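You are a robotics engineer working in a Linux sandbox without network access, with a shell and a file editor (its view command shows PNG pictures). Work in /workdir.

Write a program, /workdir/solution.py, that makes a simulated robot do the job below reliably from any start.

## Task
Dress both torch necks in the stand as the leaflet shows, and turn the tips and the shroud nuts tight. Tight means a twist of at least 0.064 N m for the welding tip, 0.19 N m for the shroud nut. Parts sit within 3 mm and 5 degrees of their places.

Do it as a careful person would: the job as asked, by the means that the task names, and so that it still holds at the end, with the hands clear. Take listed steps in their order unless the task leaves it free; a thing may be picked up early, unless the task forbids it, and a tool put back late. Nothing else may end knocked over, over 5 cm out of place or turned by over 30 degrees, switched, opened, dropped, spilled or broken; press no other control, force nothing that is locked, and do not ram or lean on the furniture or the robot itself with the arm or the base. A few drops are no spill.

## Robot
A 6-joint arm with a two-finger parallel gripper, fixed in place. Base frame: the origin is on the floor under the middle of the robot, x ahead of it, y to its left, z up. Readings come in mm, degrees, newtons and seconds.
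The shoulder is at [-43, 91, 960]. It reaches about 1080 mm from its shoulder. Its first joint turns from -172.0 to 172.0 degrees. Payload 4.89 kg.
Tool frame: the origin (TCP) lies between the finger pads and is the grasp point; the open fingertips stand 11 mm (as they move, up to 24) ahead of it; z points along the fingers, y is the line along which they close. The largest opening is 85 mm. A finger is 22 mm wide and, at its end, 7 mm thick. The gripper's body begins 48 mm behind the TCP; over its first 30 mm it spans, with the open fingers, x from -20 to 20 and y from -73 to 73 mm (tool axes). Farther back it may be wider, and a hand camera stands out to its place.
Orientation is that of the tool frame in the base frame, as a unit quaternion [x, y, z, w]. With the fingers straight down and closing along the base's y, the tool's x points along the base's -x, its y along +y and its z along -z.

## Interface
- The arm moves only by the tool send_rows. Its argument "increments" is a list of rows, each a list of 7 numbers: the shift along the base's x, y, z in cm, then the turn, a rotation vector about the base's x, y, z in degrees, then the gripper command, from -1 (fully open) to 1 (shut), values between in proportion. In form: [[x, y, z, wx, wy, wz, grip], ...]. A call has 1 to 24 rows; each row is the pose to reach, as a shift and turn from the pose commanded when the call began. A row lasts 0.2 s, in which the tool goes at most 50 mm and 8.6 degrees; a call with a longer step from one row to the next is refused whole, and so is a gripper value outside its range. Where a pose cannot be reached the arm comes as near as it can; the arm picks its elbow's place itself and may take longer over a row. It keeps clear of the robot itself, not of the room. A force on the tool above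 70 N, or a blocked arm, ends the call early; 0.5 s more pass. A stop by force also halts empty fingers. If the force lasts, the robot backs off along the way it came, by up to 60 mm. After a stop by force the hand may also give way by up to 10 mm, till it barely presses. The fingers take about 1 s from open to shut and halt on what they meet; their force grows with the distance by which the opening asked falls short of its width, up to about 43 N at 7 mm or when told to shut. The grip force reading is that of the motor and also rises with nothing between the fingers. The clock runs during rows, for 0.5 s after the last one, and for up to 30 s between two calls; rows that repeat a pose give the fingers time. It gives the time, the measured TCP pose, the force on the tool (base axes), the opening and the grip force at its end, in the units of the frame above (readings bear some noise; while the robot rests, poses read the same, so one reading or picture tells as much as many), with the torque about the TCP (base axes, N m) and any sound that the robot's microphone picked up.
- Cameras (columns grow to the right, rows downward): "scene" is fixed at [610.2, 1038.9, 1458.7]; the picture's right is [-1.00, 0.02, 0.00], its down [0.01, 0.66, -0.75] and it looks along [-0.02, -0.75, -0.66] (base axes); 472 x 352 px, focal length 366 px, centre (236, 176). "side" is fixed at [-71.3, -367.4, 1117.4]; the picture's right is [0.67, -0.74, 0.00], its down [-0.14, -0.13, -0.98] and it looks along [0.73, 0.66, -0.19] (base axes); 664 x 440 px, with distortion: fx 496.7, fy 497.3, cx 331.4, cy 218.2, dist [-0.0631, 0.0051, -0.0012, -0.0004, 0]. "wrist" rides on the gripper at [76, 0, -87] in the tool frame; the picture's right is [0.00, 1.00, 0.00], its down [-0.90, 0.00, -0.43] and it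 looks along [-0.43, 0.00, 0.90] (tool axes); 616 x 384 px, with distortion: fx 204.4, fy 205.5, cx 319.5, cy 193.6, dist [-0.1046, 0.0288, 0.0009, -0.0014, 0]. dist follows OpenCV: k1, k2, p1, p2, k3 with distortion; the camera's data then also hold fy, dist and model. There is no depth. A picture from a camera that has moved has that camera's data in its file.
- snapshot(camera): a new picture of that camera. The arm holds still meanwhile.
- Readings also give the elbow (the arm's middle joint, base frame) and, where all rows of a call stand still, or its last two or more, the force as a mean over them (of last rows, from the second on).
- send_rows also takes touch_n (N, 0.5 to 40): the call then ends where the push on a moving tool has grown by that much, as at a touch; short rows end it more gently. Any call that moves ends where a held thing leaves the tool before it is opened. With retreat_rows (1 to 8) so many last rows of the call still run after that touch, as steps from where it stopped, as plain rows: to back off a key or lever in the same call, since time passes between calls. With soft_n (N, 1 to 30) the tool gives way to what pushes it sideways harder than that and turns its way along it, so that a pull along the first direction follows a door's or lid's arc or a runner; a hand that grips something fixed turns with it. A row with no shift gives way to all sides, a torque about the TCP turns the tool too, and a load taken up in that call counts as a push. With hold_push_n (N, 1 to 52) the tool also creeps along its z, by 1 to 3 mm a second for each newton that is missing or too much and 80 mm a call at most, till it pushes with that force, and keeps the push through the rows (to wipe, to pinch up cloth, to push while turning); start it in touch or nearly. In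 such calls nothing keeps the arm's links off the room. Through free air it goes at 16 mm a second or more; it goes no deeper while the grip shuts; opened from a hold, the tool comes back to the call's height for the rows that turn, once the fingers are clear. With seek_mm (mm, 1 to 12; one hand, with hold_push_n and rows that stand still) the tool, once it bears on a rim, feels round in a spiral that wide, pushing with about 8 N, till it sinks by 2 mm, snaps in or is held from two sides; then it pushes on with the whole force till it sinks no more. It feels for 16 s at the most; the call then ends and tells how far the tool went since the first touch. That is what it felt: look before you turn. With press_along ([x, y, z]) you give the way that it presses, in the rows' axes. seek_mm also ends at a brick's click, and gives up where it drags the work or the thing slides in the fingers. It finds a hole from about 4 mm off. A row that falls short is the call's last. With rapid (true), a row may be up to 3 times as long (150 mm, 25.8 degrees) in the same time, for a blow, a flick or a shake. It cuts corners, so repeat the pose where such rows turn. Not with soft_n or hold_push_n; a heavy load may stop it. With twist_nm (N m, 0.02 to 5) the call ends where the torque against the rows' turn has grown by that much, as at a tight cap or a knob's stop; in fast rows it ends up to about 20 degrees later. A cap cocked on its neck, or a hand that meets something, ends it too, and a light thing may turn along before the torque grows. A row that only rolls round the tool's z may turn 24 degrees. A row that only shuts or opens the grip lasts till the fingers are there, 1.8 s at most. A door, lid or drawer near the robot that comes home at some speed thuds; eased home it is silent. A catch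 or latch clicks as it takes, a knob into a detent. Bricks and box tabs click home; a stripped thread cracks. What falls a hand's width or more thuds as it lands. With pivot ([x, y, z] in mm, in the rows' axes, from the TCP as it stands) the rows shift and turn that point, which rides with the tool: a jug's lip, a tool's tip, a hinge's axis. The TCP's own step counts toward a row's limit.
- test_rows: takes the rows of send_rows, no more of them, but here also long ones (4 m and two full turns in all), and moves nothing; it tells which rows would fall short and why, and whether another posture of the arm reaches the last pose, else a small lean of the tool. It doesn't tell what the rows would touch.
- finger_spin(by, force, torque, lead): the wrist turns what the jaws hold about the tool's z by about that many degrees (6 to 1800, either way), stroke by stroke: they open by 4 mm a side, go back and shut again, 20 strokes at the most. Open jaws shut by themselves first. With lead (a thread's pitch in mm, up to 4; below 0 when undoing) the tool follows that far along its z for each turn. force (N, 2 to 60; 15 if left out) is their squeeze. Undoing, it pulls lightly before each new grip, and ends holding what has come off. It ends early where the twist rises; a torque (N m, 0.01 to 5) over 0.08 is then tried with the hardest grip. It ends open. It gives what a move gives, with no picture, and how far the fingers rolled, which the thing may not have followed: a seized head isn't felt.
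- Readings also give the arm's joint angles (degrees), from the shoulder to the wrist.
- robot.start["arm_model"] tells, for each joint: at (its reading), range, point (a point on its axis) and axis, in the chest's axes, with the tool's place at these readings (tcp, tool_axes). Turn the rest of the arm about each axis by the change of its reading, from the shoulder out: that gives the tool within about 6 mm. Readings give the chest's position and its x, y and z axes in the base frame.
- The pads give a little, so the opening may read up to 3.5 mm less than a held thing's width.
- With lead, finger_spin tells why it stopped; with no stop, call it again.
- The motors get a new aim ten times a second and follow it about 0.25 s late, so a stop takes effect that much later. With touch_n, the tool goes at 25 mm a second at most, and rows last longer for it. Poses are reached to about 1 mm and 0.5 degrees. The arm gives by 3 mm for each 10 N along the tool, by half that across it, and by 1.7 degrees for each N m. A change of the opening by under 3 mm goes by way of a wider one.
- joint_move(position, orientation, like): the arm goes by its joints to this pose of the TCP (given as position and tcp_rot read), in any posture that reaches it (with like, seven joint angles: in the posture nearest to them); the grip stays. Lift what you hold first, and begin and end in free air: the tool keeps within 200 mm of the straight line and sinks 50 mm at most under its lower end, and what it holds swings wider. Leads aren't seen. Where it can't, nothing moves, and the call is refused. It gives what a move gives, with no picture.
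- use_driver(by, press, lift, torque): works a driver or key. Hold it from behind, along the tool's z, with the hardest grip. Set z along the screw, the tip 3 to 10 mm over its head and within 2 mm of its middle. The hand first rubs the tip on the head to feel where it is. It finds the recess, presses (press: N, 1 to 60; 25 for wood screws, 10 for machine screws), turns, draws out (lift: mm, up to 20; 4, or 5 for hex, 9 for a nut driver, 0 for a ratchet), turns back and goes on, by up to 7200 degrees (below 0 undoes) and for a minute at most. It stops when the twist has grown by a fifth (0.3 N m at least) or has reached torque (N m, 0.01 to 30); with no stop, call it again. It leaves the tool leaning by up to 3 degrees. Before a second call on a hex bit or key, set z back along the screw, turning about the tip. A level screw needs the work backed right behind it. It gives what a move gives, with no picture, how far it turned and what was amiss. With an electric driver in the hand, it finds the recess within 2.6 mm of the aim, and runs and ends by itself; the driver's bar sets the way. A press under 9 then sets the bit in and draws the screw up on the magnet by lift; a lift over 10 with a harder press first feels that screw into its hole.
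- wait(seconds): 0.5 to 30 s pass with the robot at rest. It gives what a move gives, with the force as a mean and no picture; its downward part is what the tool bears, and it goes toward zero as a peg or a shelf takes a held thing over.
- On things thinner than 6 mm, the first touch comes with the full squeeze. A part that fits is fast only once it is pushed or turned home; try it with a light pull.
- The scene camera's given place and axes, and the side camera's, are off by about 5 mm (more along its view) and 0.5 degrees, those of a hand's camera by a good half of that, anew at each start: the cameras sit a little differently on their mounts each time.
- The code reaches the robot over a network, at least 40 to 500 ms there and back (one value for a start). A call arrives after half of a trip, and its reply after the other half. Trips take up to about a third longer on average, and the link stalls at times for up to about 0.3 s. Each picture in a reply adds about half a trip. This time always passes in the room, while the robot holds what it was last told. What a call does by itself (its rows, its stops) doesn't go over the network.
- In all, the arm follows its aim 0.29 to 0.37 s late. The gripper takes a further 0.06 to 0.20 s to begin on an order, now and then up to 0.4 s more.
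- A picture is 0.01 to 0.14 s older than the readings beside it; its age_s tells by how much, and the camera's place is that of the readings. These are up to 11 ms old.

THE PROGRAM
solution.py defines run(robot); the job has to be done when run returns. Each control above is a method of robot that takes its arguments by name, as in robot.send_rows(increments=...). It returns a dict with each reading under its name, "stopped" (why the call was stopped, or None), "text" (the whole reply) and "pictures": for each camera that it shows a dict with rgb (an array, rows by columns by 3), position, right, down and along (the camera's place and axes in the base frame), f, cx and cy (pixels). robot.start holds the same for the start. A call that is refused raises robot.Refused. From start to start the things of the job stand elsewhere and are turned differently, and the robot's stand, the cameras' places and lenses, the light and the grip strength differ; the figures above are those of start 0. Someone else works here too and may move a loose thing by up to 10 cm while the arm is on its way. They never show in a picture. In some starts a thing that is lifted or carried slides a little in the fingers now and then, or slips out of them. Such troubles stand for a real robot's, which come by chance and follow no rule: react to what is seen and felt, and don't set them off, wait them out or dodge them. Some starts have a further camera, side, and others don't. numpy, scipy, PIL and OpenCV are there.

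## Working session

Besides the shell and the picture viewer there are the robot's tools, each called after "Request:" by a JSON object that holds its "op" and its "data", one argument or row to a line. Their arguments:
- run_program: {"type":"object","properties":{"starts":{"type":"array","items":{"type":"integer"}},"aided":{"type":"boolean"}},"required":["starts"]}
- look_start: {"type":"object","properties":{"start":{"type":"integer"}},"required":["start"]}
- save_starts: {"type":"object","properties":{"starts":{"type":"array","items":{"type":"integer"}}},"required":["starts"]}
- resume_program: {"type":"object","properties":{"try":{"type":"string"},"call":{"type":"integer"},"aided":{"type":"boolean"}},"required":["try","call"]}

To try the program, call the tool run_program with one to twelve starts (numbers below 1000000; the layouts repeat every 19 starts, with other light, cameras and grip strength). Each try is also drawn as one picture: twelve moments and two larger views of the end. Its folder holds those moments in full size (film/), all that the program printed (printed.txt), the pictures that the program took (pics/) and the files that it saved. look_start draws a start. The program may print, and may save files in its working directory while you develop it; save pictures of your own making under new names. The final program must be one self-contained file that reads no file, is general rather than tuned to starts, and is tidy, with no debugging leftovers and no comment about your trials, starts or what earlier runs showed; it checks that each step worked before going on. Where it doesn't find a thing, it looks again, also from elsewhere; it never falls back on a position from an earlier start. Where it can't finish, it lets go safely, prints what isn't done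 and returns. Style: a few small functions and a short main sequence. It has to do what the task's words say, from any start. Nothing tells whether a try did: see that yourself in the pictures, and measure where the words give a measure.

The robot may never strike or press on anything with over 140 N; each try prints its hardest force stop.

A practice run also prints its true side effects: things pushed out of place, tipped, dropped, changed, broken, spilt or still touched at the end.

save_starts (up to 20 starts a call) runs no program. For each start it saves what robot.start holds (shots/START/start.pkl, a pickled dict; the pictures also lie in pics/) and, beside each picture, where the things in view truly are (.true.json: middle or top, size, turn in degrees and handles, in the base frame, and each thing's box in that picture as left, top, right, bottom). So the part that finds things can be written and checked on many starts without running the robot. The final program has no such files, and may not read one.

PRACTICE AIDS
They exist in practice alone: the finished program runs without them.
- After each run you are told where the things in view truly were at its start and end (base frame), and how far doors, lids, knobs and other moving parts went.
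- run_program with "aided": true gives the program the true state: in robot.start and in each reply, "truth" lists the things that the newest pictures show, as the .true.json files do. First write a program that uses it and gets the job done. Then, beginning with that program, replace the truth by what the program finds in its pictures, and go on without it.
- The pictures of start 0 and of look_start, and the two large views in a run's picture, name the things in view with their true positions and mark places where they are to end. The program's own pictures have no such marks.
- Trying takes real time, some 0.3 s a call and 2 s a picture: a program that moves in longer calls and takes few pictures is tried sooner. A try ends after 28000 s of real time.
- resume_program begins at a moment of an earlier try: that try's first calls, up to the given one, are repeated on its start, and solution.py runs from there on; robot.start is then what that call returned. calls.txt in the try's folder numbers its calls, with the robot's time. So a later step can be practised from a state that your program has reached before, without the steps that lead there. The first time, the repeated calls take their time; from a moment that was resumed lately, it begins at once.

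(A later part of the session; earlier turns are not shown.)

View /tmp/ov.png

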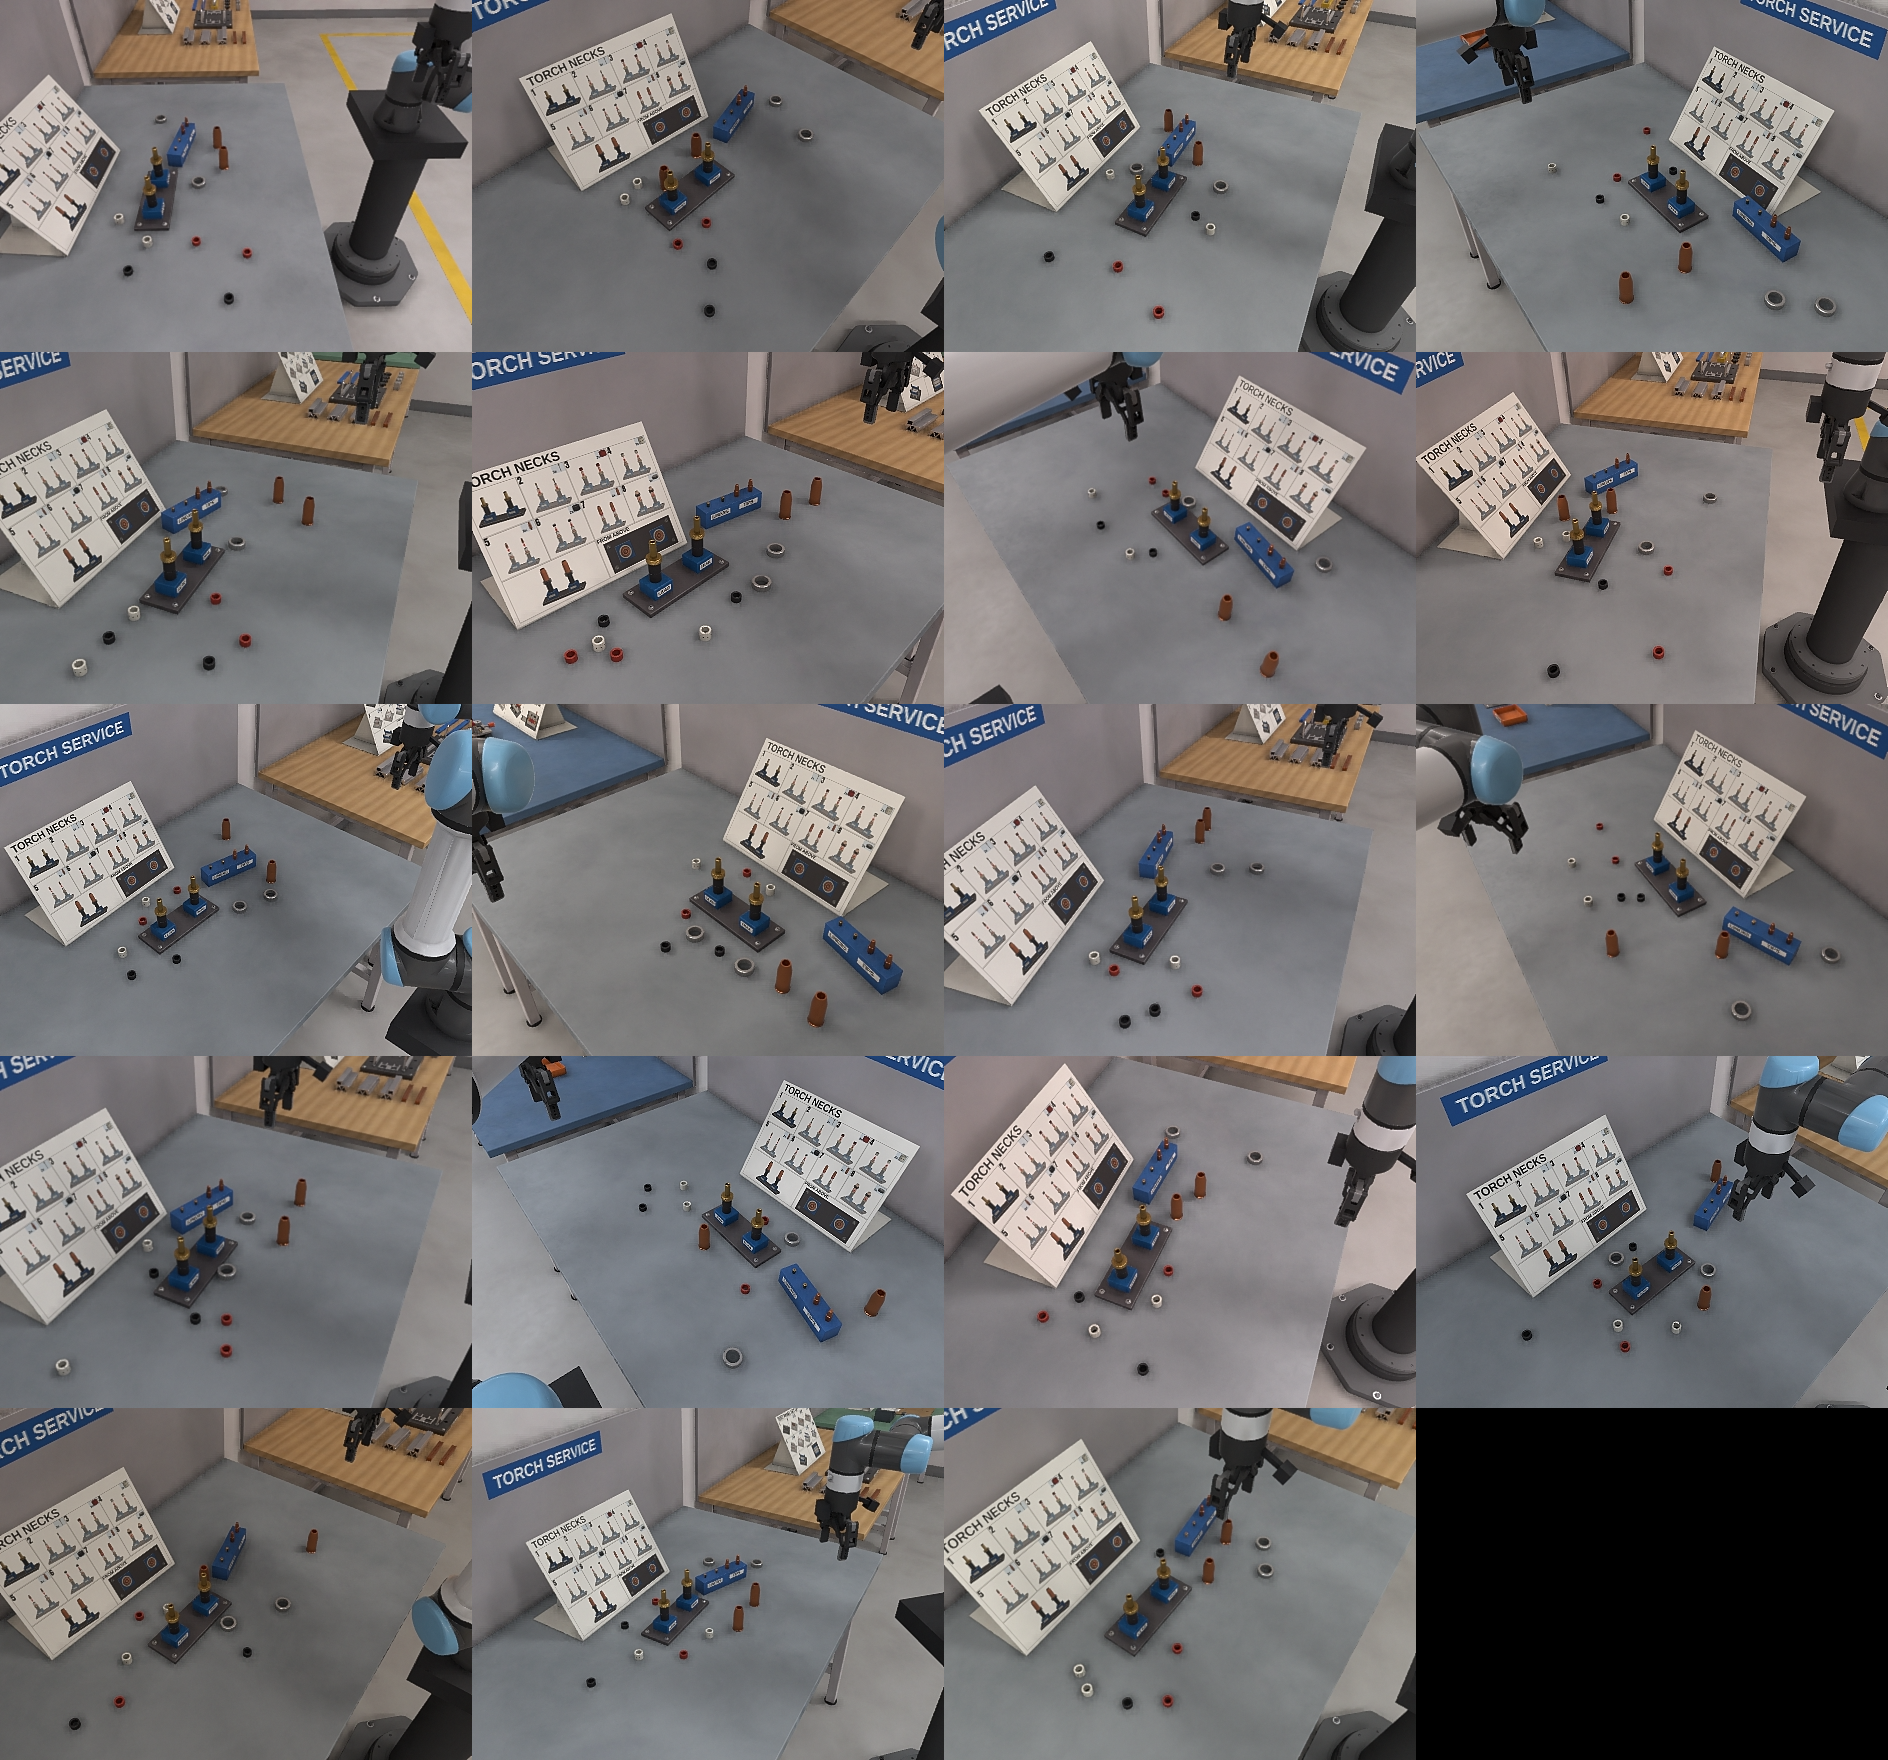

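```bash
cd /workdir; grep -E "^[0-9]|holder|stand|neck'|leaf" /tmp/ov.txt | cut -c1-100 | grep -v "^[0-9]"; python3 - <<'E'
import re,collections
names=collections.defaultdict(list)
for l in open('/tmp/ov.txt'):
    m=re.match(r"\s+\('(.*?)', \((.*?)\)\) (\[.*?\]) (\S+) (\[.*\])",l)
    if m: names[m[1]].append([float(x) for x in m[2].split(',')]+[m[3],m[5]])
for n,v in names.items():
    print(n,len(v),'x',min(a[0] for a in v),max(a[0] for a in v),'y',min(a[1] for a in v),max(a[1] for a in v),set((a[3],a[4]) for a in v))
E
cat > solution.py <<'E'
import numpy as np
from scipy.spatial.transform import Rotation as Rot

def run(robot):
    st={'p':np.array(robot.start['position']),'R':Rot.from_quat(robot.start['tcp_rot'])}
    def go(p,R,grip=-1):
        p=np.array(p,float)
        d=p-st['p']; rv=(R*st['R'].inv()).as_rotvec(degrees=True)
        n=int(max(np.linalg.norm(d)/40,np.linalg.norm(rv)/8))+1
        while n>0:
            k=min(n,24)
            rows=[list(d*(i+1)/n/10)+list(rv*(i+1)/n)+[grip] for i in range(k)]
            r=robot.send_rows(increments=rows)
            st['p']=st['p']+d*k/n; st['R']=Rot.from_rotvec(rv*k/n,degrees=True)*st['R']
            d=d*(1-k/n); rv=rv*(1-k/n); n-=k
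        print(r['text'], list(r['pictures']), r.keys())
        return r
    D=Rot.from_quat([0,1,0,0])
    print(robot.start.get('truth'))
    go([650,300,1050],D)
    R=Rot.from_euler('y',-25,degrees=True)*D
    go([850,300,1000],R)
    robot.snapshot(camera='wrist')
    go([930,380,980],R)
    robot.snapshot(camera='wrist')
    go([930,220,980],R)
    r=robot.snapshot(camera='wrist')
    print(r['text'],r.keys())
E
```

```text
       ('tip holder', (714.0, 116.0, 764.0)) [180.0, 44.0, 48.0] -88.0 [740.0, 788.0]
       ('tip holder', (871.0, 24.0, 764.0)) [180.0, 44.0, 48.0] -100.0 [740.0, 788.0]
       ('tip holder', (809.0, 122.0, 764.0)) [180.0, 44.0, 48.0] -108.0 [740.0, 788.0]
       ('tip holder', (778.0, -7.0, 764.0)) [180.0, 44.0, 48.0] -74.0 [740.0, 788.0]
       ('tip holder', (735.0, 43.0, 764.0)) [180.0, 44.0, 48.0] -73.0 [740.0, 788.0]
       ('tip holder', (775.0, -36.0, 764.0)) [180.0, 44.0, 48.0] -83.0 [740.0, 788.0]
gas diffuser 38 x 493.0 924.0 y -269.0 702.0 {('[22.0, 22.0, 20.0]', '[740.0, 760.0]')}
gas shroud 38 x 531.0 956.0 y -399.0 280.0 {('[32.0, 32.0, 73.0]', '[740.0, 813.0]')}
insulator ring 38 x 502.0 1052.0 y -461.0 624.0 {('[22.0, 22.0, 14.0]', '[740.0, 754.0]')}
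neck liner 29 x 631.0 884.0 y -510.0 235.0 {('[8.0, 8.0, 56.0]', '[744.0, 800.0]')}
shroud nut 38 x 427.0 917.0 y -650.0 332.0 {('[41.0, 41.0, 15.0]', '[740.0, 755.0]')}
spatter guard 38 x 475.0 1052.0 y -368.0 703.0 {('[22.0, 22.0, 14.0]', '[740.0, 754.0]')}
welding tip 38 x 548.0 935.0 y -545.0 149.0 {('[14.0, 12.0, 41.0]', '[781.0, 822.0]')}
tip holder 6 x 714.0 871.0 y -36.0 122.0 {('[180.0, 44.0, 48.0]', '[740.0, 788.0]')}
```

Request:
{"op": "run_program", "data": {
  "starts": [0],
  "aided": true
}}

```text
start 0: the program ran to its end; ended at 10 s after 7 calls; force stops 0; side effects: none; picture: runs/003_start0/film.png
truly, at the start (base frame, mm): neck liner middle [783.0, 133.0, 772.0], turned -100.0 degrees; insulator ring middle [703.0, 456.0, 747.0], turned -88.0 degrees; gas diffuser middle [823.0, 457.0, 750.0], turned 125.0 degrees; spatter guard middle [623.0, 614.0, 747.0], turned 158.0 degrees; gas shroud middle [658.0, 51.0, 776.0], turned 113.0 degrees; neck liner middle [776.0, 89.0, 772.0], turned -100.0 degrees; insulator ring middle [579.0, 495.0, 747.0], turned -117.0 degrees; gas diffuser middle [909.0, 380.0, 750.0], turned -148.0 degrees; spatter guard middle [854.0, 538.0, 747.0], turned -115.0 degrees; gas shroud middle [637.0, 158.0, 776.0], turned 102.0 degrees; welding tip middle [768.0, 44.0, 802.0], turned -10.0 degrees; shroud nut middle [710.0, 238.0, 748.0], turned -173.0 degrees; welding tip middle [760.0, 0.0, 802.0], turned -10.0 degrees; shroud nut middle [867.0, -111.0, 748.0], turned -176.0 degrees
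truly, at the end (base frame, mm): neck liner middle [783.0, 133.0, 772.0], turned -100.0 degrees; insulator ring middle [703.0, 456.0, 747.0], turned -88.0 degrees; gas diffuser middle [823.0, 457.0, 750.0], turned 125.0 degrees; spatter guard middle [623.0, 614.0, 747.0], turned 158.0 degrees; gas shroud middle [658.0, 51.0, 776.0], turned 113.0 degrees; neck liner middle [776.0, 89.0, 772.0], turned -100.0 degrees; insulator ring middle [579.0, 495.0, 747.0], turned -117.0 degrees; gas diffuser middle [909.0, 380.0, 750.0], turned -148.0 degrees; spatter guard middle [854.0, 538.0, 747.0], turned -115.0 degrees; gas shroud middle [637.0, 158.0, 776.0], turned 102.0 degrees; welding tip middle [768.0, 44.0, 802.0], turned -10.0 degrees; shroud nut middle [710.0, 238.0, 748.0], turned -173.0 degrees; welding tip middle [760.0, 0.0, 802.0], turned -10.0 degrees; shroud nut middle [867.0, -111.0, 748.0], turned -176.0 degrees; leaflet middle [1088.0, 273.0, 873.0], turned -95.0 degrees; tip holder middle [772.0, 67.0, 764.0], turned -100.0 degrees
 98.8, 89.9, 15.3]
elbow: [212.9, 50.1, 1351.3]
joints allow a turn about the tool's z of: [160.0, -190.0]
chest position: [0.1, -0.1, 960.0]
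chest axes: [[1.0, -0.0001, -0.0001], [0.0001, 1.0, 0.0], [0.0001, 0.0, 1.0]] [] dict_keys(['stopped', 'text', 't', 'position', 'tcp_rot', 'contact_force', 'moment', 'grip_width', 'grasp_force', 'joint angles', 'elbow', "joints allow a turn about the tool's z of", 'chest position', 'chest axes', 'truth', 'pictures'])
t: 5.3
position: [851.0, 299.7, 999.5]
tcp_rot: [0.0, 0.977, 0.0, 0.214]
contact_force: [0.7, -0.8, 0.1]
moment: [0.0, -0.03, 0.01]
grip_width: 84.9
grasp_force: 0.0
joint angles: [13.2, 39.8, 0.0, 66.2, 130.1, 95.5, 12.1]
elbow: [326.3, 67.0, 1287.7]
joints allow a turn about the tool's z of: [160.0, -180.0]
chest position: [0.0, -0.1, 960.0]
chest axes: [[1.0, 0.0, 0.0], [0.0, 1.0, 0.0], [0.0, 0.0, 1.0]] [] dict_keys(['stopped', 'text', 't', 'position', 'tcp_rot', 'contact_force', 'moment', 'grip_width', 'grasp_force', 'joint angles', 'elbow', "joints allow a turn about the tool's z of", 'chest position', 'chest axes', 'truth', 'pictures'])
t: 7.2
position: [930.3, 380.4, 980.6]
tcp_rot: [0.0, 0.977, 0.0, 0.214]
contact_force: [0.1, 0.5, -0.1]
moment: [0.0, -0.02, -0.01]
grip_width: 84.9
grasp_force: 0.1
joint angles: [17.3, 59.0, 0.0, 33.7, 116.5, 97.2, 15.9]
elbow: [405.0, 115.4, 1182.1]
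joints allow a turn about the tool's z of: [160.0, -190.0]
chest position: [0.0, -0.1, 960.0]
chest axes: [[1.0, 0.0001, 0.0], [-0.0001, 1.0, 0.0], [0.0, 0.0, 1.0]] [] dict_keys(['stopped', 'text', 't', 'position', 'tcp_rot', 'contact_force', 'moment', 'grip_width', 'grasp_force', 'joint angles', 'elbow', "joints allow a turn about the tool's z of", 'chest position', 'chest axes', 'truth', 'pictures'])
t: 9.4
position: [930.2, 220.5, 980.4]
tcp_rot: [0.001, 0.977, 0.001, 0.215]
contact_force: [0.0, -0.3, 0.6]
moment: [-0.02, -0.01, 0.0]
grip_width: 84.9
grasp_force: 0.1
joint angles: [6.3, 47.8, 0.0, 55.0, 127.6, 92.6, 5.8]
elbow: [372.1, 42.1, 1241.3]
joints allow a turn about the tool's z of: [170.0, -180.0]
chest position: [0.0, -0.2, 960.0]
chest axes: [[1.0, -0.0001, 0.0], [0.0001, 1.0, 0.0], [0.0, 0.0, 1.0]] [] dict_keys(['stopped', 'text', 't', 'position', 'tcp_rot', 'contact_force', 'moment', 'grip_width', 'grasp_force', 'joint angles', 'elbow', "joints allow a turn about the tool's z of", 'chest position', 'chest axes', 'truth', 'pictures'])
taken dict_keys(['stopped', 'text', 'taken', 'truth', 'pictures'])
```

```bash
cd /workdir; ls -R runs/003_start0; cat runs/003_start0/calls.txt; head -c 3000 runs/003_start0/printed.txt; cd runs/003_start0/pics; for f in *wrist.png; do python3 -c "
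import cv2,sys
i=cv2.imread('$f'); cv2.imwrite('/tmp/$f',cv2.resize(i,None,fx=2.5,fy=2.5,interpolation=cv2.INTER_CUBIC))"; done; ls /tmp/*.png
```

```text
runs/003_start0:
calls.txt
film
film.png
pics
printed.txt
solution.py

runs/003_start0/film:
00_0s.png
01_0s.png
02_0s.png
03_5s.png
04_5s.png
05_5s.png
06_5s.png
07_5s.png
08_5s.png
09_10s.png
10_10s.png
11_10s.png

runs/003_start0/pics:
000_scene.json
000_scene.png
000_side.json
000_side.png
000_wrist.json
000_wrist.png
004_wrist.json
004_wrist.png
006_wrist.json
006_wrist.png
008_wrist.json
008_wrist.png
1 3.2 s send_rows
2 5.3 s send_rows
3 5.5 s snapshot
4 7.2 s send_rows
5 7.5 s snapshot
6 9.4 s send_rows
7 9.7 s snapshot
[{'name': 'neck liner', 'centre': [783.0, 133.0, 772.0], 'size': [8.0, 8.0, 56.0], 'yaw': -100.0, 'tilt': 0, 'foot_top_z': [744.0, 800.0]}, {'name': 'insulator ring', 'centre': [703.0, 456.0, 747.0], 'size': [22.0, 22.0, 14.0], 'yaw': -88.0, 'tilt': 0, 'foot_top_z': [740.0, 754.0]}, {'name': 'gas diffuser', 'centre': [823.0, 457.0, 750.0], 'size': [22.0, 22.0, 20.0], 'yaw': 125.0, 'tilt': 0, 'foot_top_z': [740.0, 760.0]}, {'name': 'spatter guard', 'centre': [623.0, 614.0, 747.0], 'size': [22.0, 22.0, 14.0], 'yaw': 158.0, 'tilt': 0, 'foot_top_z': [740.0, 754.0]}, {'name': 'gas shroud', 'centre': [658.0, 51.0, 776.0], 'size': [32.0, 32.0, 73.0], 'yaw': 113.0, 'tilt': 0, 'foot_top_z': [740.0, 813.0]}, {'name': 'neck liner', 'centre': [776.0, 89.0, 772.0], 'size': [8.0, 8.0, 56.0], 'yaw': -100.0, 'tilt': 0, 'foot_top_z': [744.0, 800.0]}, {'name': 'insulator ring', 'centre': [579.0, 495.0, 747.0], 'size': [22.0, 22.0, 14.0], 'yaw': -117.0, 'tilt': 0, 'foot_top_z': [740.0, 754.0]}, {'name': 'gas diffuser', 'centre': [909.0, 380.0, 750.0], 'size': [22.0, 22.0, 20.0], 'yaw': -148.0, 'tilt': 0, 'foot_top_z':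 [740.0, 760.0]}, {'name': 'spatter guard', 'centre': [854.0, 538.0, 747.0], 'size': [22.0, 22.0, 14.0], 'yaw': -115.0, 'tilt': 0, 'foot_top_z': [740.0, 754.0]}, {'name': 'gas shroud', 'centre': [637.0, 158.0, 776.0], 'size': [32.0, 32.0, 73.0], 'yaw': 102.0, 'tilt': 0, 'foot_top_z': [740.0, 813.0]}, {'name': 'welding tip', 'centre': [768.0, 44.0, 802.0], 'size': [14.0, 12.0, 41.0], 'yaw': -10.0, 'tilt': 0, 'foot_top_z': [781.0, 822.0]}, {'name': 'shroud nut', 'centre': [710.0, 238.0, 748.0], 'size': [41.0, 41.0, 15.0], 'yaw': -173.0, 'tilt': 0, 'foot_top_z': [740.0, 755.0]}, {'name': 'welding tip', 'centre': [760.0, 0.0, 802.0], 'size': [14.0, 12.0, 41.0], 'yaw': -10.0, 'tilt': 0, 'foot_top_z': [781.0, 822.0]}, {'name': 'shroud nut', 'centre': [867.0, -111.0, 748.0], 'size': [41.0, 41.0, 15.0], 'yaw': -176.0, 'tilt': 0, 'foot_top_z': [740.0, 755.0]}]
t: 3.2
position: [649.6, 300.5, 1049.5]
tcp_rot: [0.0, 1.0, 0.0, -0.002]
contact_force: [-0.6, -0.2, 0.1]
moment: [-0.01, 0.04, -0.01]
grip_width: 84.9
grasp_force: 0.0
joint angles: [15.3, 22.3, 0.0, 76.7, 98.8, 89.9, 15.3]
elbow: [212.9, 50.1, 1351.3]
joints allow a turn about the tool's z of: [160.0, -190.0]
chest position: [0.1, -0.1, 960.0]
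chest axes: [[1.0, -0.0001, -0.0001], [0.0001, 1.0, 0.0], [0.0001, 0.0, 1.0]] [] dict_keys(['stopped', 'text', 't', 'position', 'tcp_rot', 'contact_force', 'moment', 'grip_width', 'grasp_force', 'joint angles', 'elbow', "joints allow a turn about the tool's z of", 'chest position', 'chest axes', 'truth', 'pictures'])
t: 5.3
position: [851.0, 299.7, 999.5]
tcp_rot: [0.0, 0.977, 0.0, 0.214]
contact_force: [0.7, -0.8, 0.1]
moment: [0.0, -0.03, 0.01]
grip_width: 84.9
grasp_force: 0.0
joint angles: [13.2, 39.8, 0.0, 66.2, 130.1, 95.5, 12.1]
elbow: [326.3, 67.0, 1287.7]
joints allow a turn about the tool's z of: [160.0, -180.0]
chest position: [0.0, -0.1, 960.0]
chest a/tmp/000_wrist.png
/tmp/004_wrist.png
/tmp/006_wrist.png
/tmp/008_wrist.png
/tmp/ov.png
```

View /tmp/006_wrist.png

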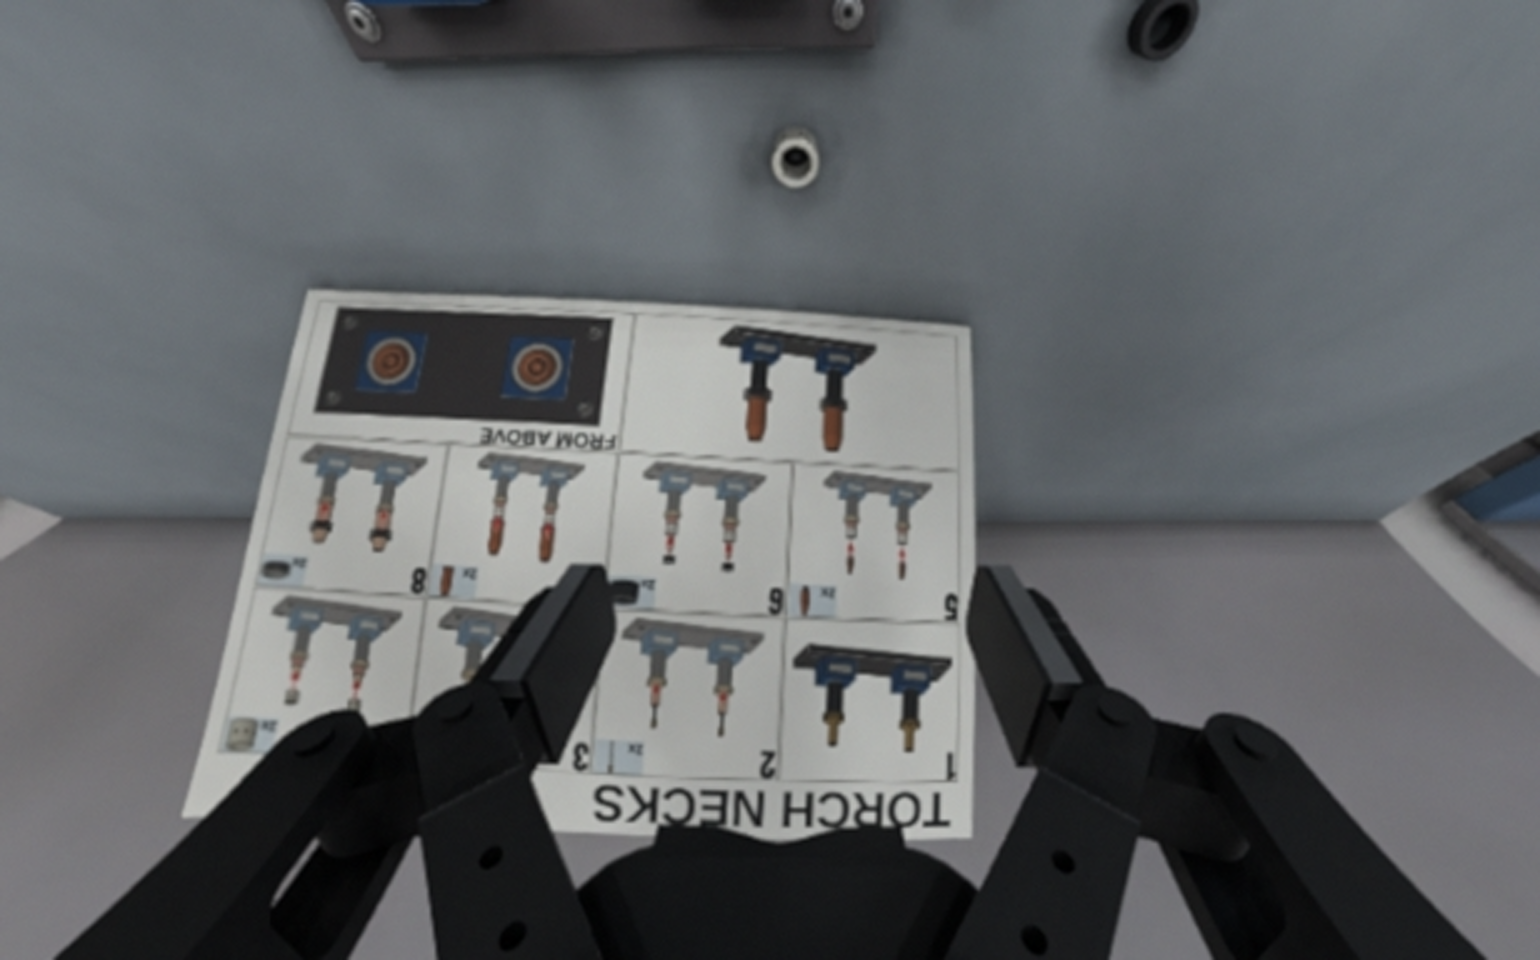

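View /tmp/004_wrist.png

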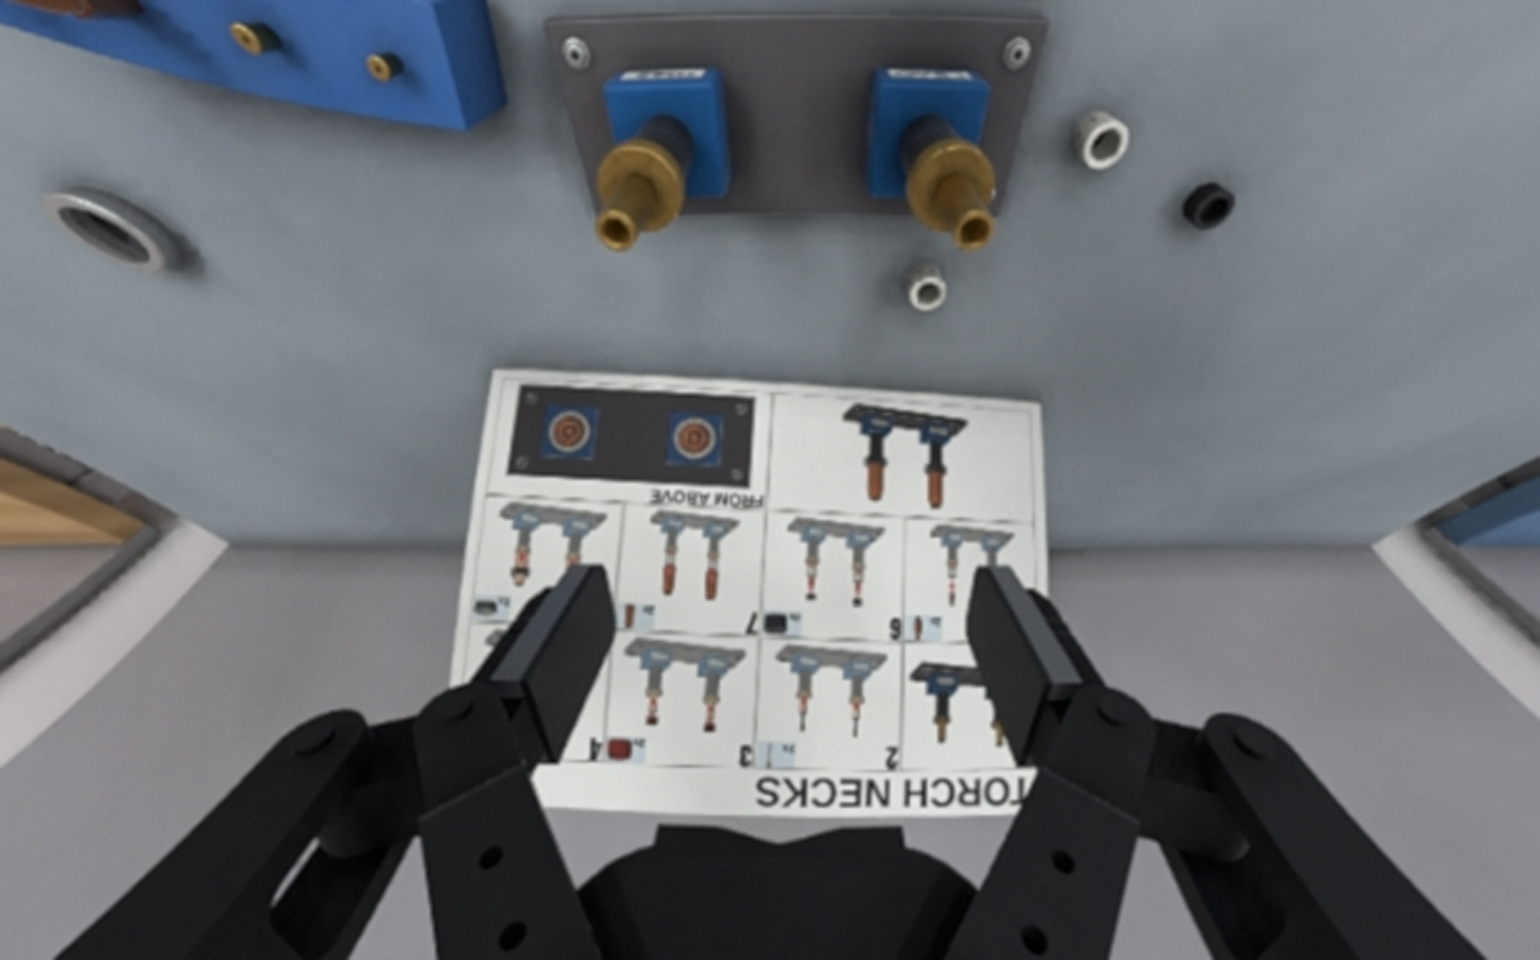

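```bash
mkdir -p /workdir/dev; cd /workdir/dev; cat > cam.py <<'E'
import json, numpy as np, cv2
def load(path):
    path=path.replace('.png','')
    c=json.load(open(path+'.json'))
    for k in ('position','right','down','along','dist'):
        if k in c: c[k]=np.array(c[k],float)
    c['rgb']=cv2.imread(path+'.png')[...,::-1].copy()
    return c
def K(c): return np.array([[c['f'],0,c['cx']],[0,c.get('fy',c['f']),c['cy']],[0,0,1.]])
def Rm(c): return np.array([c['right'],c['down'],c['along']])
def proj(c,P):
    P=np.asarray(P,float); q=(P-c['position'])@Rm(c).T
    x=q[...,0]/q[...,2]; y=q[...,1]/q[...,2]
    k1,k2,p1,p2,k3=c.get('dist',np.zeros(5)); r2=x*x+y*y
    g=1+k1*r2+k2*r2*r2+k3*r2**3
    xd=x*g+2*p1*x*y+p2*(r2+2*x*x); yd=y*g+p1*(r2+2*y*y)+2*p2*x*y
    return np.stack([c['f']*xd+c['cx'],c.get('fy',c['f'])*yd+c['cy']],-1)
def ray(c,uv):
    uv=np.asarray(uv,float).reshape(-1,1,2)
    n=cv2.undistortPointsIter(uv,K(c),c.get('dist',np.zeros(5)),None,None,(3,50,1e-9)).reshape(-1,2)
    d=np.c_[n,np.ones(len(n))]@Rm(c)
    return d/np.linalg.norm(d,axis=1,keepdims=True)
def onz(c,uv,z):
    d=ray(c,uv); return c['position']+d*((z-c['position'][2])/d[:,2])[:,None]
def tri(cs,uvs):
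    A=np.zeros((3,3));b=np.zeros(3)
    for c,uv in zip(cs,uvs):
        d=ray(c,uv)[0]; M=np.eye(3)-np.outer(d,d); A+=M;b+=M@c['position']
    return np.linalg.solve(A,b)
def plane_view(c,o,ex,ey,rx,ry,s):
    xs=np.arange(rx[0],rx[1],1/s); ys=np.arange(ry[0],ry[1],1/s)
    X,Y=np.meshgrid(xs,ys)
    P=np.asarray(o,float)+X[...,None]*np.asarray(ex,float)+Y[...,None]*np.asarray(ey,float)
    uv=proj(c,P).astype(np.float32)
    return cv2.remap(c['rgb'],uv[...,0],uv[...,1],cv2.INTER_CUBIC)
E
python3 - <<'E'
from cam import *
a=load('../runs/003_start0/pics/004_wrist'); s=load('../runs/003_start0/pics/000_scene')
print(tri([a,s],[(615/2.5,228/2.5),(155,148)]))
print(tri([a,s],[(973/2.5,228/2.5),(149,174)]))
for z in (860,870,880): print(onz(a,[(615/2.5,228/2.5),(973/2.5,228/2.5)],z))
E
```

```text
[816.88976774 235.78745775 865.64732335]
[812.2019562  357.18612698 876.79955116]
[[823.72254096 232.83668705 860.        ]
 [823.67516484 363.24489133 860.        ]]
[[819.48869384 236.43729626 870.        ]
 [819.44386894 359.82298011 870.        ]]
[[815.25484673 240.03790546 880.        ]
 [815.21257304 356.40106889 880.        ]]
```

```bash
cd /workdir; cat > solution.py <<'E'
import numpy as np
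from scipy.spatial.transform import Rotation as Rot

def run(robot):
    st={'p':np.array(robot.start['position']),'R':Rot.from_quat(robot.start['tcp_rot'])}
    def go(p,R,grip=-1):
        p=np.array(p,float)
        d=p-st['p']; rv=(R*st['R'].inv()).as_rotvec(degrees=True)
        n=int(max(np.linalg.norm(d)/40,np.linalg.norm(rv)/8))+1
        while n>0:
            k=min(n,24)
            rows=[list(d*(i+1)/n/10)+list(rv*(i+1)/n)+[grip] for i in range(k)]
            r=robot.send_rows(increments=rows)
            st['p']=st['p']+d*k/n; st['R']=Rot.from_rotvec(rv*k/n,degrees=True)*st['R']
            d=d*(1-k/n); rv=rv*(1-k/n); n-=k
        r=robot.wait(seconds=0.5)
        print(p, r['position'], r['tcp_rot'], r['stopped'])
        return r
    D=Rot.from_quat([0,1,0,0])
    def T(t,yaw=0): return Rot.from_euler('z',yaw,degrees=True)*Rot.from_euler('y',-t,degrees=True)*D
    snap=lambda: robot.snapshot(camera='wrist')
    go([650,300,1050],D)
    go([817,238,930],D); snap()
    go([817,238,905],D); snap()
    go([817,358,905],D); snap()
    go([817,358,930],T(0,90)); snap()
    go([817,358,930],T(0,-90)); snap()
    go([817,358,930],T(0,0))
    go([800,358,930],T(45)); snap()
    go([780,358,880],T(45)); snap()
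    go([780,358,860],T(50)); snap()
    go([780,358,940],T(45))
    go([740,44,940],T(45))
    go([740,44,850],T(40)); snap()
    go([750,110,840],T(40)); snap()
    go([750,110,930],T(40))
    go([630,158,930],T(40))
    go([610,158,830],T(35)); snap()
    go([637,158,850],T(0)); snap()
    go([637,158,930],T(0))
    go([710,238,930],T(0))
    go([710,238,800],T(0,0)); snap()
    go([710,238,930],T(0))
    go([703,456,930],T(0))
    go([703,456,780],T(0)); snap()
    go([700,456,790],T(30)); snap()
    go([703,456,930],T(0))
    go([823,457,930],T(0))
    go([823,457,790],T(0,-30)); snap()
    go([823,457,930],T(0))
    go([623,614,930],T(0))
    go([623,614,780],T(0)); snap()
    go([620,614,790],T(30)); snap()
    go([623,614,1000],T(0))
    go([900,380,1000],T(10))
    go([990,370,1020],T(10)); snap()
    go([990,280,1020],T(10)); snap()
    go([990,190,1020],T(10)); snap()
    go([960,190,950],T(20)); snap()
    go([960,350,950],T(20)); snap()
E
```

```text
(no output)
```

Request:
{"op": "run_program", "data": {
  "starts": [0]
}}

```text
start 0: the program ran to its end; ended at 129 s after 101 calls; force stops 0; side effects: none; picture: runs/004_start0/film.png
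truly, at the start (base frame, mm): neck liner middle [783.0, 133.0, 772.0], turned -100.0 degrees; insulator ring middle [703.0, 456.0, 747.0], turned -88.0 degrees; gas diffuser middle [823.0, 457.0, 750.0], turned 125.0 degrees; spatter guard middle [623.0, 614.0, 747.0], turned 158.0 degrees; gas shroud middle [658.0, 51.0, 776.0], turned 113.0 degrees; neck liner middle [776.0, 89.0, 772.0], turned -100.0 degrees; insulator ring middle [579.0, 495.0, 747.0], turned -117.0 degrees; gas diffuser middle [909.0, 380.0, 750.0], turned -148.0 degrees; spatter guard middle [854.0, 538.0, 747.0], turned -115.0 degrees; gas shroud middle [637.0, 158.0, 776.0], turned 102.0 degrees; welding tip middle [768.0, 44.0, 802.0], turned -10.0 degrees; shroud nut middle [710.0, 238.0, 748.0], turned -173.0 degrees; welding tip middle [760.0, 0.0, 802.0], turned -10.0 degrees; shroud nut middle [867.0, -111.0, 748.0], turned -176.0 degrees
truly, at the end (base frame, mm): neck liner middle [783.0, 133.0, 772.0], turned -100.0 degrees; insulator ring middle [703.0, 456.0, 747.0], turned -88.0 degrees; gas diffuser middle [823.0, 457.0, 750.0], turned 125.0 degrees; spatter guard middle [623.0, 614.0, 747.0], turned 158.0 degrees; gas shroud middle [658.0, 51.0, 776.0], turned 113.0 degrees; neck liner middle [776.0, 89.0, 772.0], turned -100.0 degrees; insulator ring middle [579.0, 495.0, 747.0], turned -117.0 degrees; gas diffuser middle [909.0, 380.0, 750.0], turned -148.0 degrees; spatter guard middle [854.0, 538.0, 747.0], turned -115.0 degrees; gas shroud middle [637.0, 158.0, 776.0], turned 102.0 degrees; welding tip middle [768.0, 44.0, 802.0], turned -10.0 degrees; shroud nut middle [710.0, 238.0, 748.0], turned -173.0 degrees; welding tip middle [760.0, 0.0, 802.0], turned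 -10.0 degrees; shroud nut middle [867.0, -111.0, 748.0], turned -176.0 degrees; leaflet middle [1088.0, 273.0, 873.0], turned -95.0 degrees; tip holder middle [772.0, 67.0, 764.0], turned -100.0 degrees
] [0.708, -0.706, -0.001, 0.0] None
[817. 358. 930.] [816.9, 358.1, 930.3] [0.706, 0.708, -0.001, 0.001] None
[817. 358. 930.] [816.9, 358.1, 930.0] [0.0, 1.0, 0.0, 0.001] None
[800. 358. 930.] [800.1, 358.0, 930.2] [-0.002, 0.924, 0.0, 0.383] None
[780. 358. 880.] [780.7, 358.4, 879.8] [-0.002, 0.924, 0.0, 0.383] None
[780. 358. 860.] [780.8, 358.5, 860.4] [-0.002, 0.907, -0.001, 0.421] None
[780. 358. 940.] [780.2, 357.8, 939.4] [-0.002, 0.924, 0.0, 0.383] None
[740.  44. 940.] [739.7, 44.6, 939.8] [-0.002, 0.924, 0.0, 0.383] None
[740.  44. 850.] [739.2, 43.2, 849.8] [-0.002, 0.94, 0.0, 0.342] None
[750. 110. 840.] [749.3, 109.7, 839.9] [-0.002, 0.94, 0.0, 0.342] None
[750. 110. 930.] [749.9, 110.7, 929.5] [-0.002, 0.94, 0.0, 0.342] None
[630. 158. 930.] [630.5, 158.6, 931.0] [-0.002, 0.94, 0.001, 0.342] None
[610. 158. 830.] [611.0, 157.8, 830.1] [-0.001, 0.954, 0.002, 0.301] None
[637. 158. 850.] [636.6, 158.3, 849.7] [-0.001, 1.0, -0.001, 0.002] None
[637. 158. 930.] [636.7, 157.6, 929.8] [-0.001, 1.0, -0.001, 0.002] None
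[710. 238. 930.] [710.1, 237.8, 929.4] [-0.001, 1.0, -0.001, 0.002] None
[710. 238. 800.] [710.2, 237.7, 799.9] [-0.001, 1.0, -0.001, 0.002] None
[710. 238. 930.] [709.9, 237.7, 928.6] [-0.001, 1.0, -0.001, 0.002] None
[703. 456. 930.] [702.7, 456.3, 930.5] [-0.001, 1.0, -0.001, 0.002] None
[703. 456. 780.] [703.3, 455.6, 780.6] [-0.001, 1.0, -0.001, 0.002] None
[700. 456. 790.] [700.6, 456.0, 790.3] [0.0, 0.966, 0.001, 0.258] None
[703. 456. 930.] [702.7, 456.9, 930.3] [0.0, 1.0, 0.0, 0.001] None
[823. 457. 930.] [823.2, 457.7, 930.3] [0.0, 1.0, 0.0, 0.001] None
[823. 457. 790.] [823.0, 456.7, 789.9] [0.259, 0.966, 0.001, -0.002] None
[823. 457. 930.] [821.7, 456.6, 930.6] [0.001, 1.0, -0.002, 0.002] None
[623. 614. 930.] [623.3, 613.6, 931.1] [0.001, 1.0, -0.002, 0.002] None
[623. 614. 780.] [622.7, 613.1, 780.7] [0.001, 1.0, 0.001, 0.0] None
[620. 614. 790.] [620.2, 614.0, 789.9] [0.0, 0.966, 0.001, 0.257] None
[ 623.  614. 1000.] [623.1, 614.6, 999.7] [-0.002, 1.0, 0.0, -0.001] None
[ 900.  380. 1000.] [898.7, 380.2, 1000.0] [-0.002, 0.996, 0.0, 0.088] None
[ 990.  370. 1020.] [899.6, 380.1, 1000.0] [-0.002, 0.996, 0.001, 0.089] None
[ 990.  280. 1020.] [899.5, 290.4, 999.8] [-0.002, 0.996, 0.0, 0.088] None
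[ 990.  190. 1020.] [900.5, 199.5, 1001.3] [-0.002, 0.996, 0.0, 0.088] None
[960. 190. 950.] [870.0, 199.2, 931.2] [-0.002, 0.984, -0.001, 0.175] None
[960. 350. 950.] [870.0, 359.1, 930.0] [-0.001, 0.985, 0.001, 0.175] None
```

```bash
cd /workdir; ls runs/004_start0/pics/*wrist.png | tr '\n' ' '; cat > dev/mont.py <<'E'
import sys,cv2,numpy as np,os
def mont(files,out,crop=None,scale=1,cols=3,rot=False):
    ims=[]
    for f in files:
        i=cv2.imread(f)
        if crop: i=i[crop[1]:crop[3],crop[0]:crop[2]]
        if rot: i=i[::-1,::-1]
        i=cv2.resize(i,None,fx=scale,fy=scale,interpolation=cv2.INTER_CUBIC)
        cv2.putText(i,os.path.basename(f)[:14],(3,14),0,0.5,(0,255,255),1)
        ims.append(i)
    H=max(i.shape[0] for i in ims);W=max(i.shape[1] for i in ims)
    ims=[cv2.copyMakeBorder(i,0,H-i.shape[0],0,W-i.shape[1],0) for i in ims]
    while len(ims)%cols: ims.append(np.zeros_like(ims[0]))
    cv2.imwrite(out,np.vstack([np.hstack(ims[i:i+cols]) for i in range(0,len(ims),cols)]))
E
cd dev; python3 -c "
from mont import *
import glob
f=sorted(glob.glob('../runs/004_start0/pics/*wrist.png'))[1:]
mont(f[:9],'/tmp/a.png',(170,60,470,340),2,3,True)
mont(f[9:18],'/tmp/b.png',(170,60,470,340),2,3,True)
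"
```

```text
runs/004_start0/pics/000_wrist.png runs/004_start0/pics/006_wrist.png runs/004_start0/pics/009_wrist.png runs/004_start0/pics/013_wrist.png runs/004_start0/pics/017_wrist.png runs/004_start0/pics/021_wrist.png runs/004_start0/pics/027_wrist.png runs/004_start0/pics/031_wrist.png runs/004_start0/pics/034_wrist.png runs/004_start0/pics/043_wrist.png runs/004_start0/pics/046_wrist.png runs/004_start0/pics/055_wrist.png runs/004_start0/pics/058_wrist.png runs/004_start0/pics/067_wrist.png runs/004_start0/pics/075_wrist.png runs/004_start0/pics/079_wrist.png runs/004_start0/pics/087_wrist.png runs/004_start0/pics/096_wrist.png runs/004_start0/pics/099_wrist.png runs/004_start0/pics/108_wrist.png runs/004_start0/pics/111_wrist.png runs/004_start0/pics/115_wrist.png runs/004_start0/pics/118_wrist.png runs/004_start0/pics/121_wrist.png 
```

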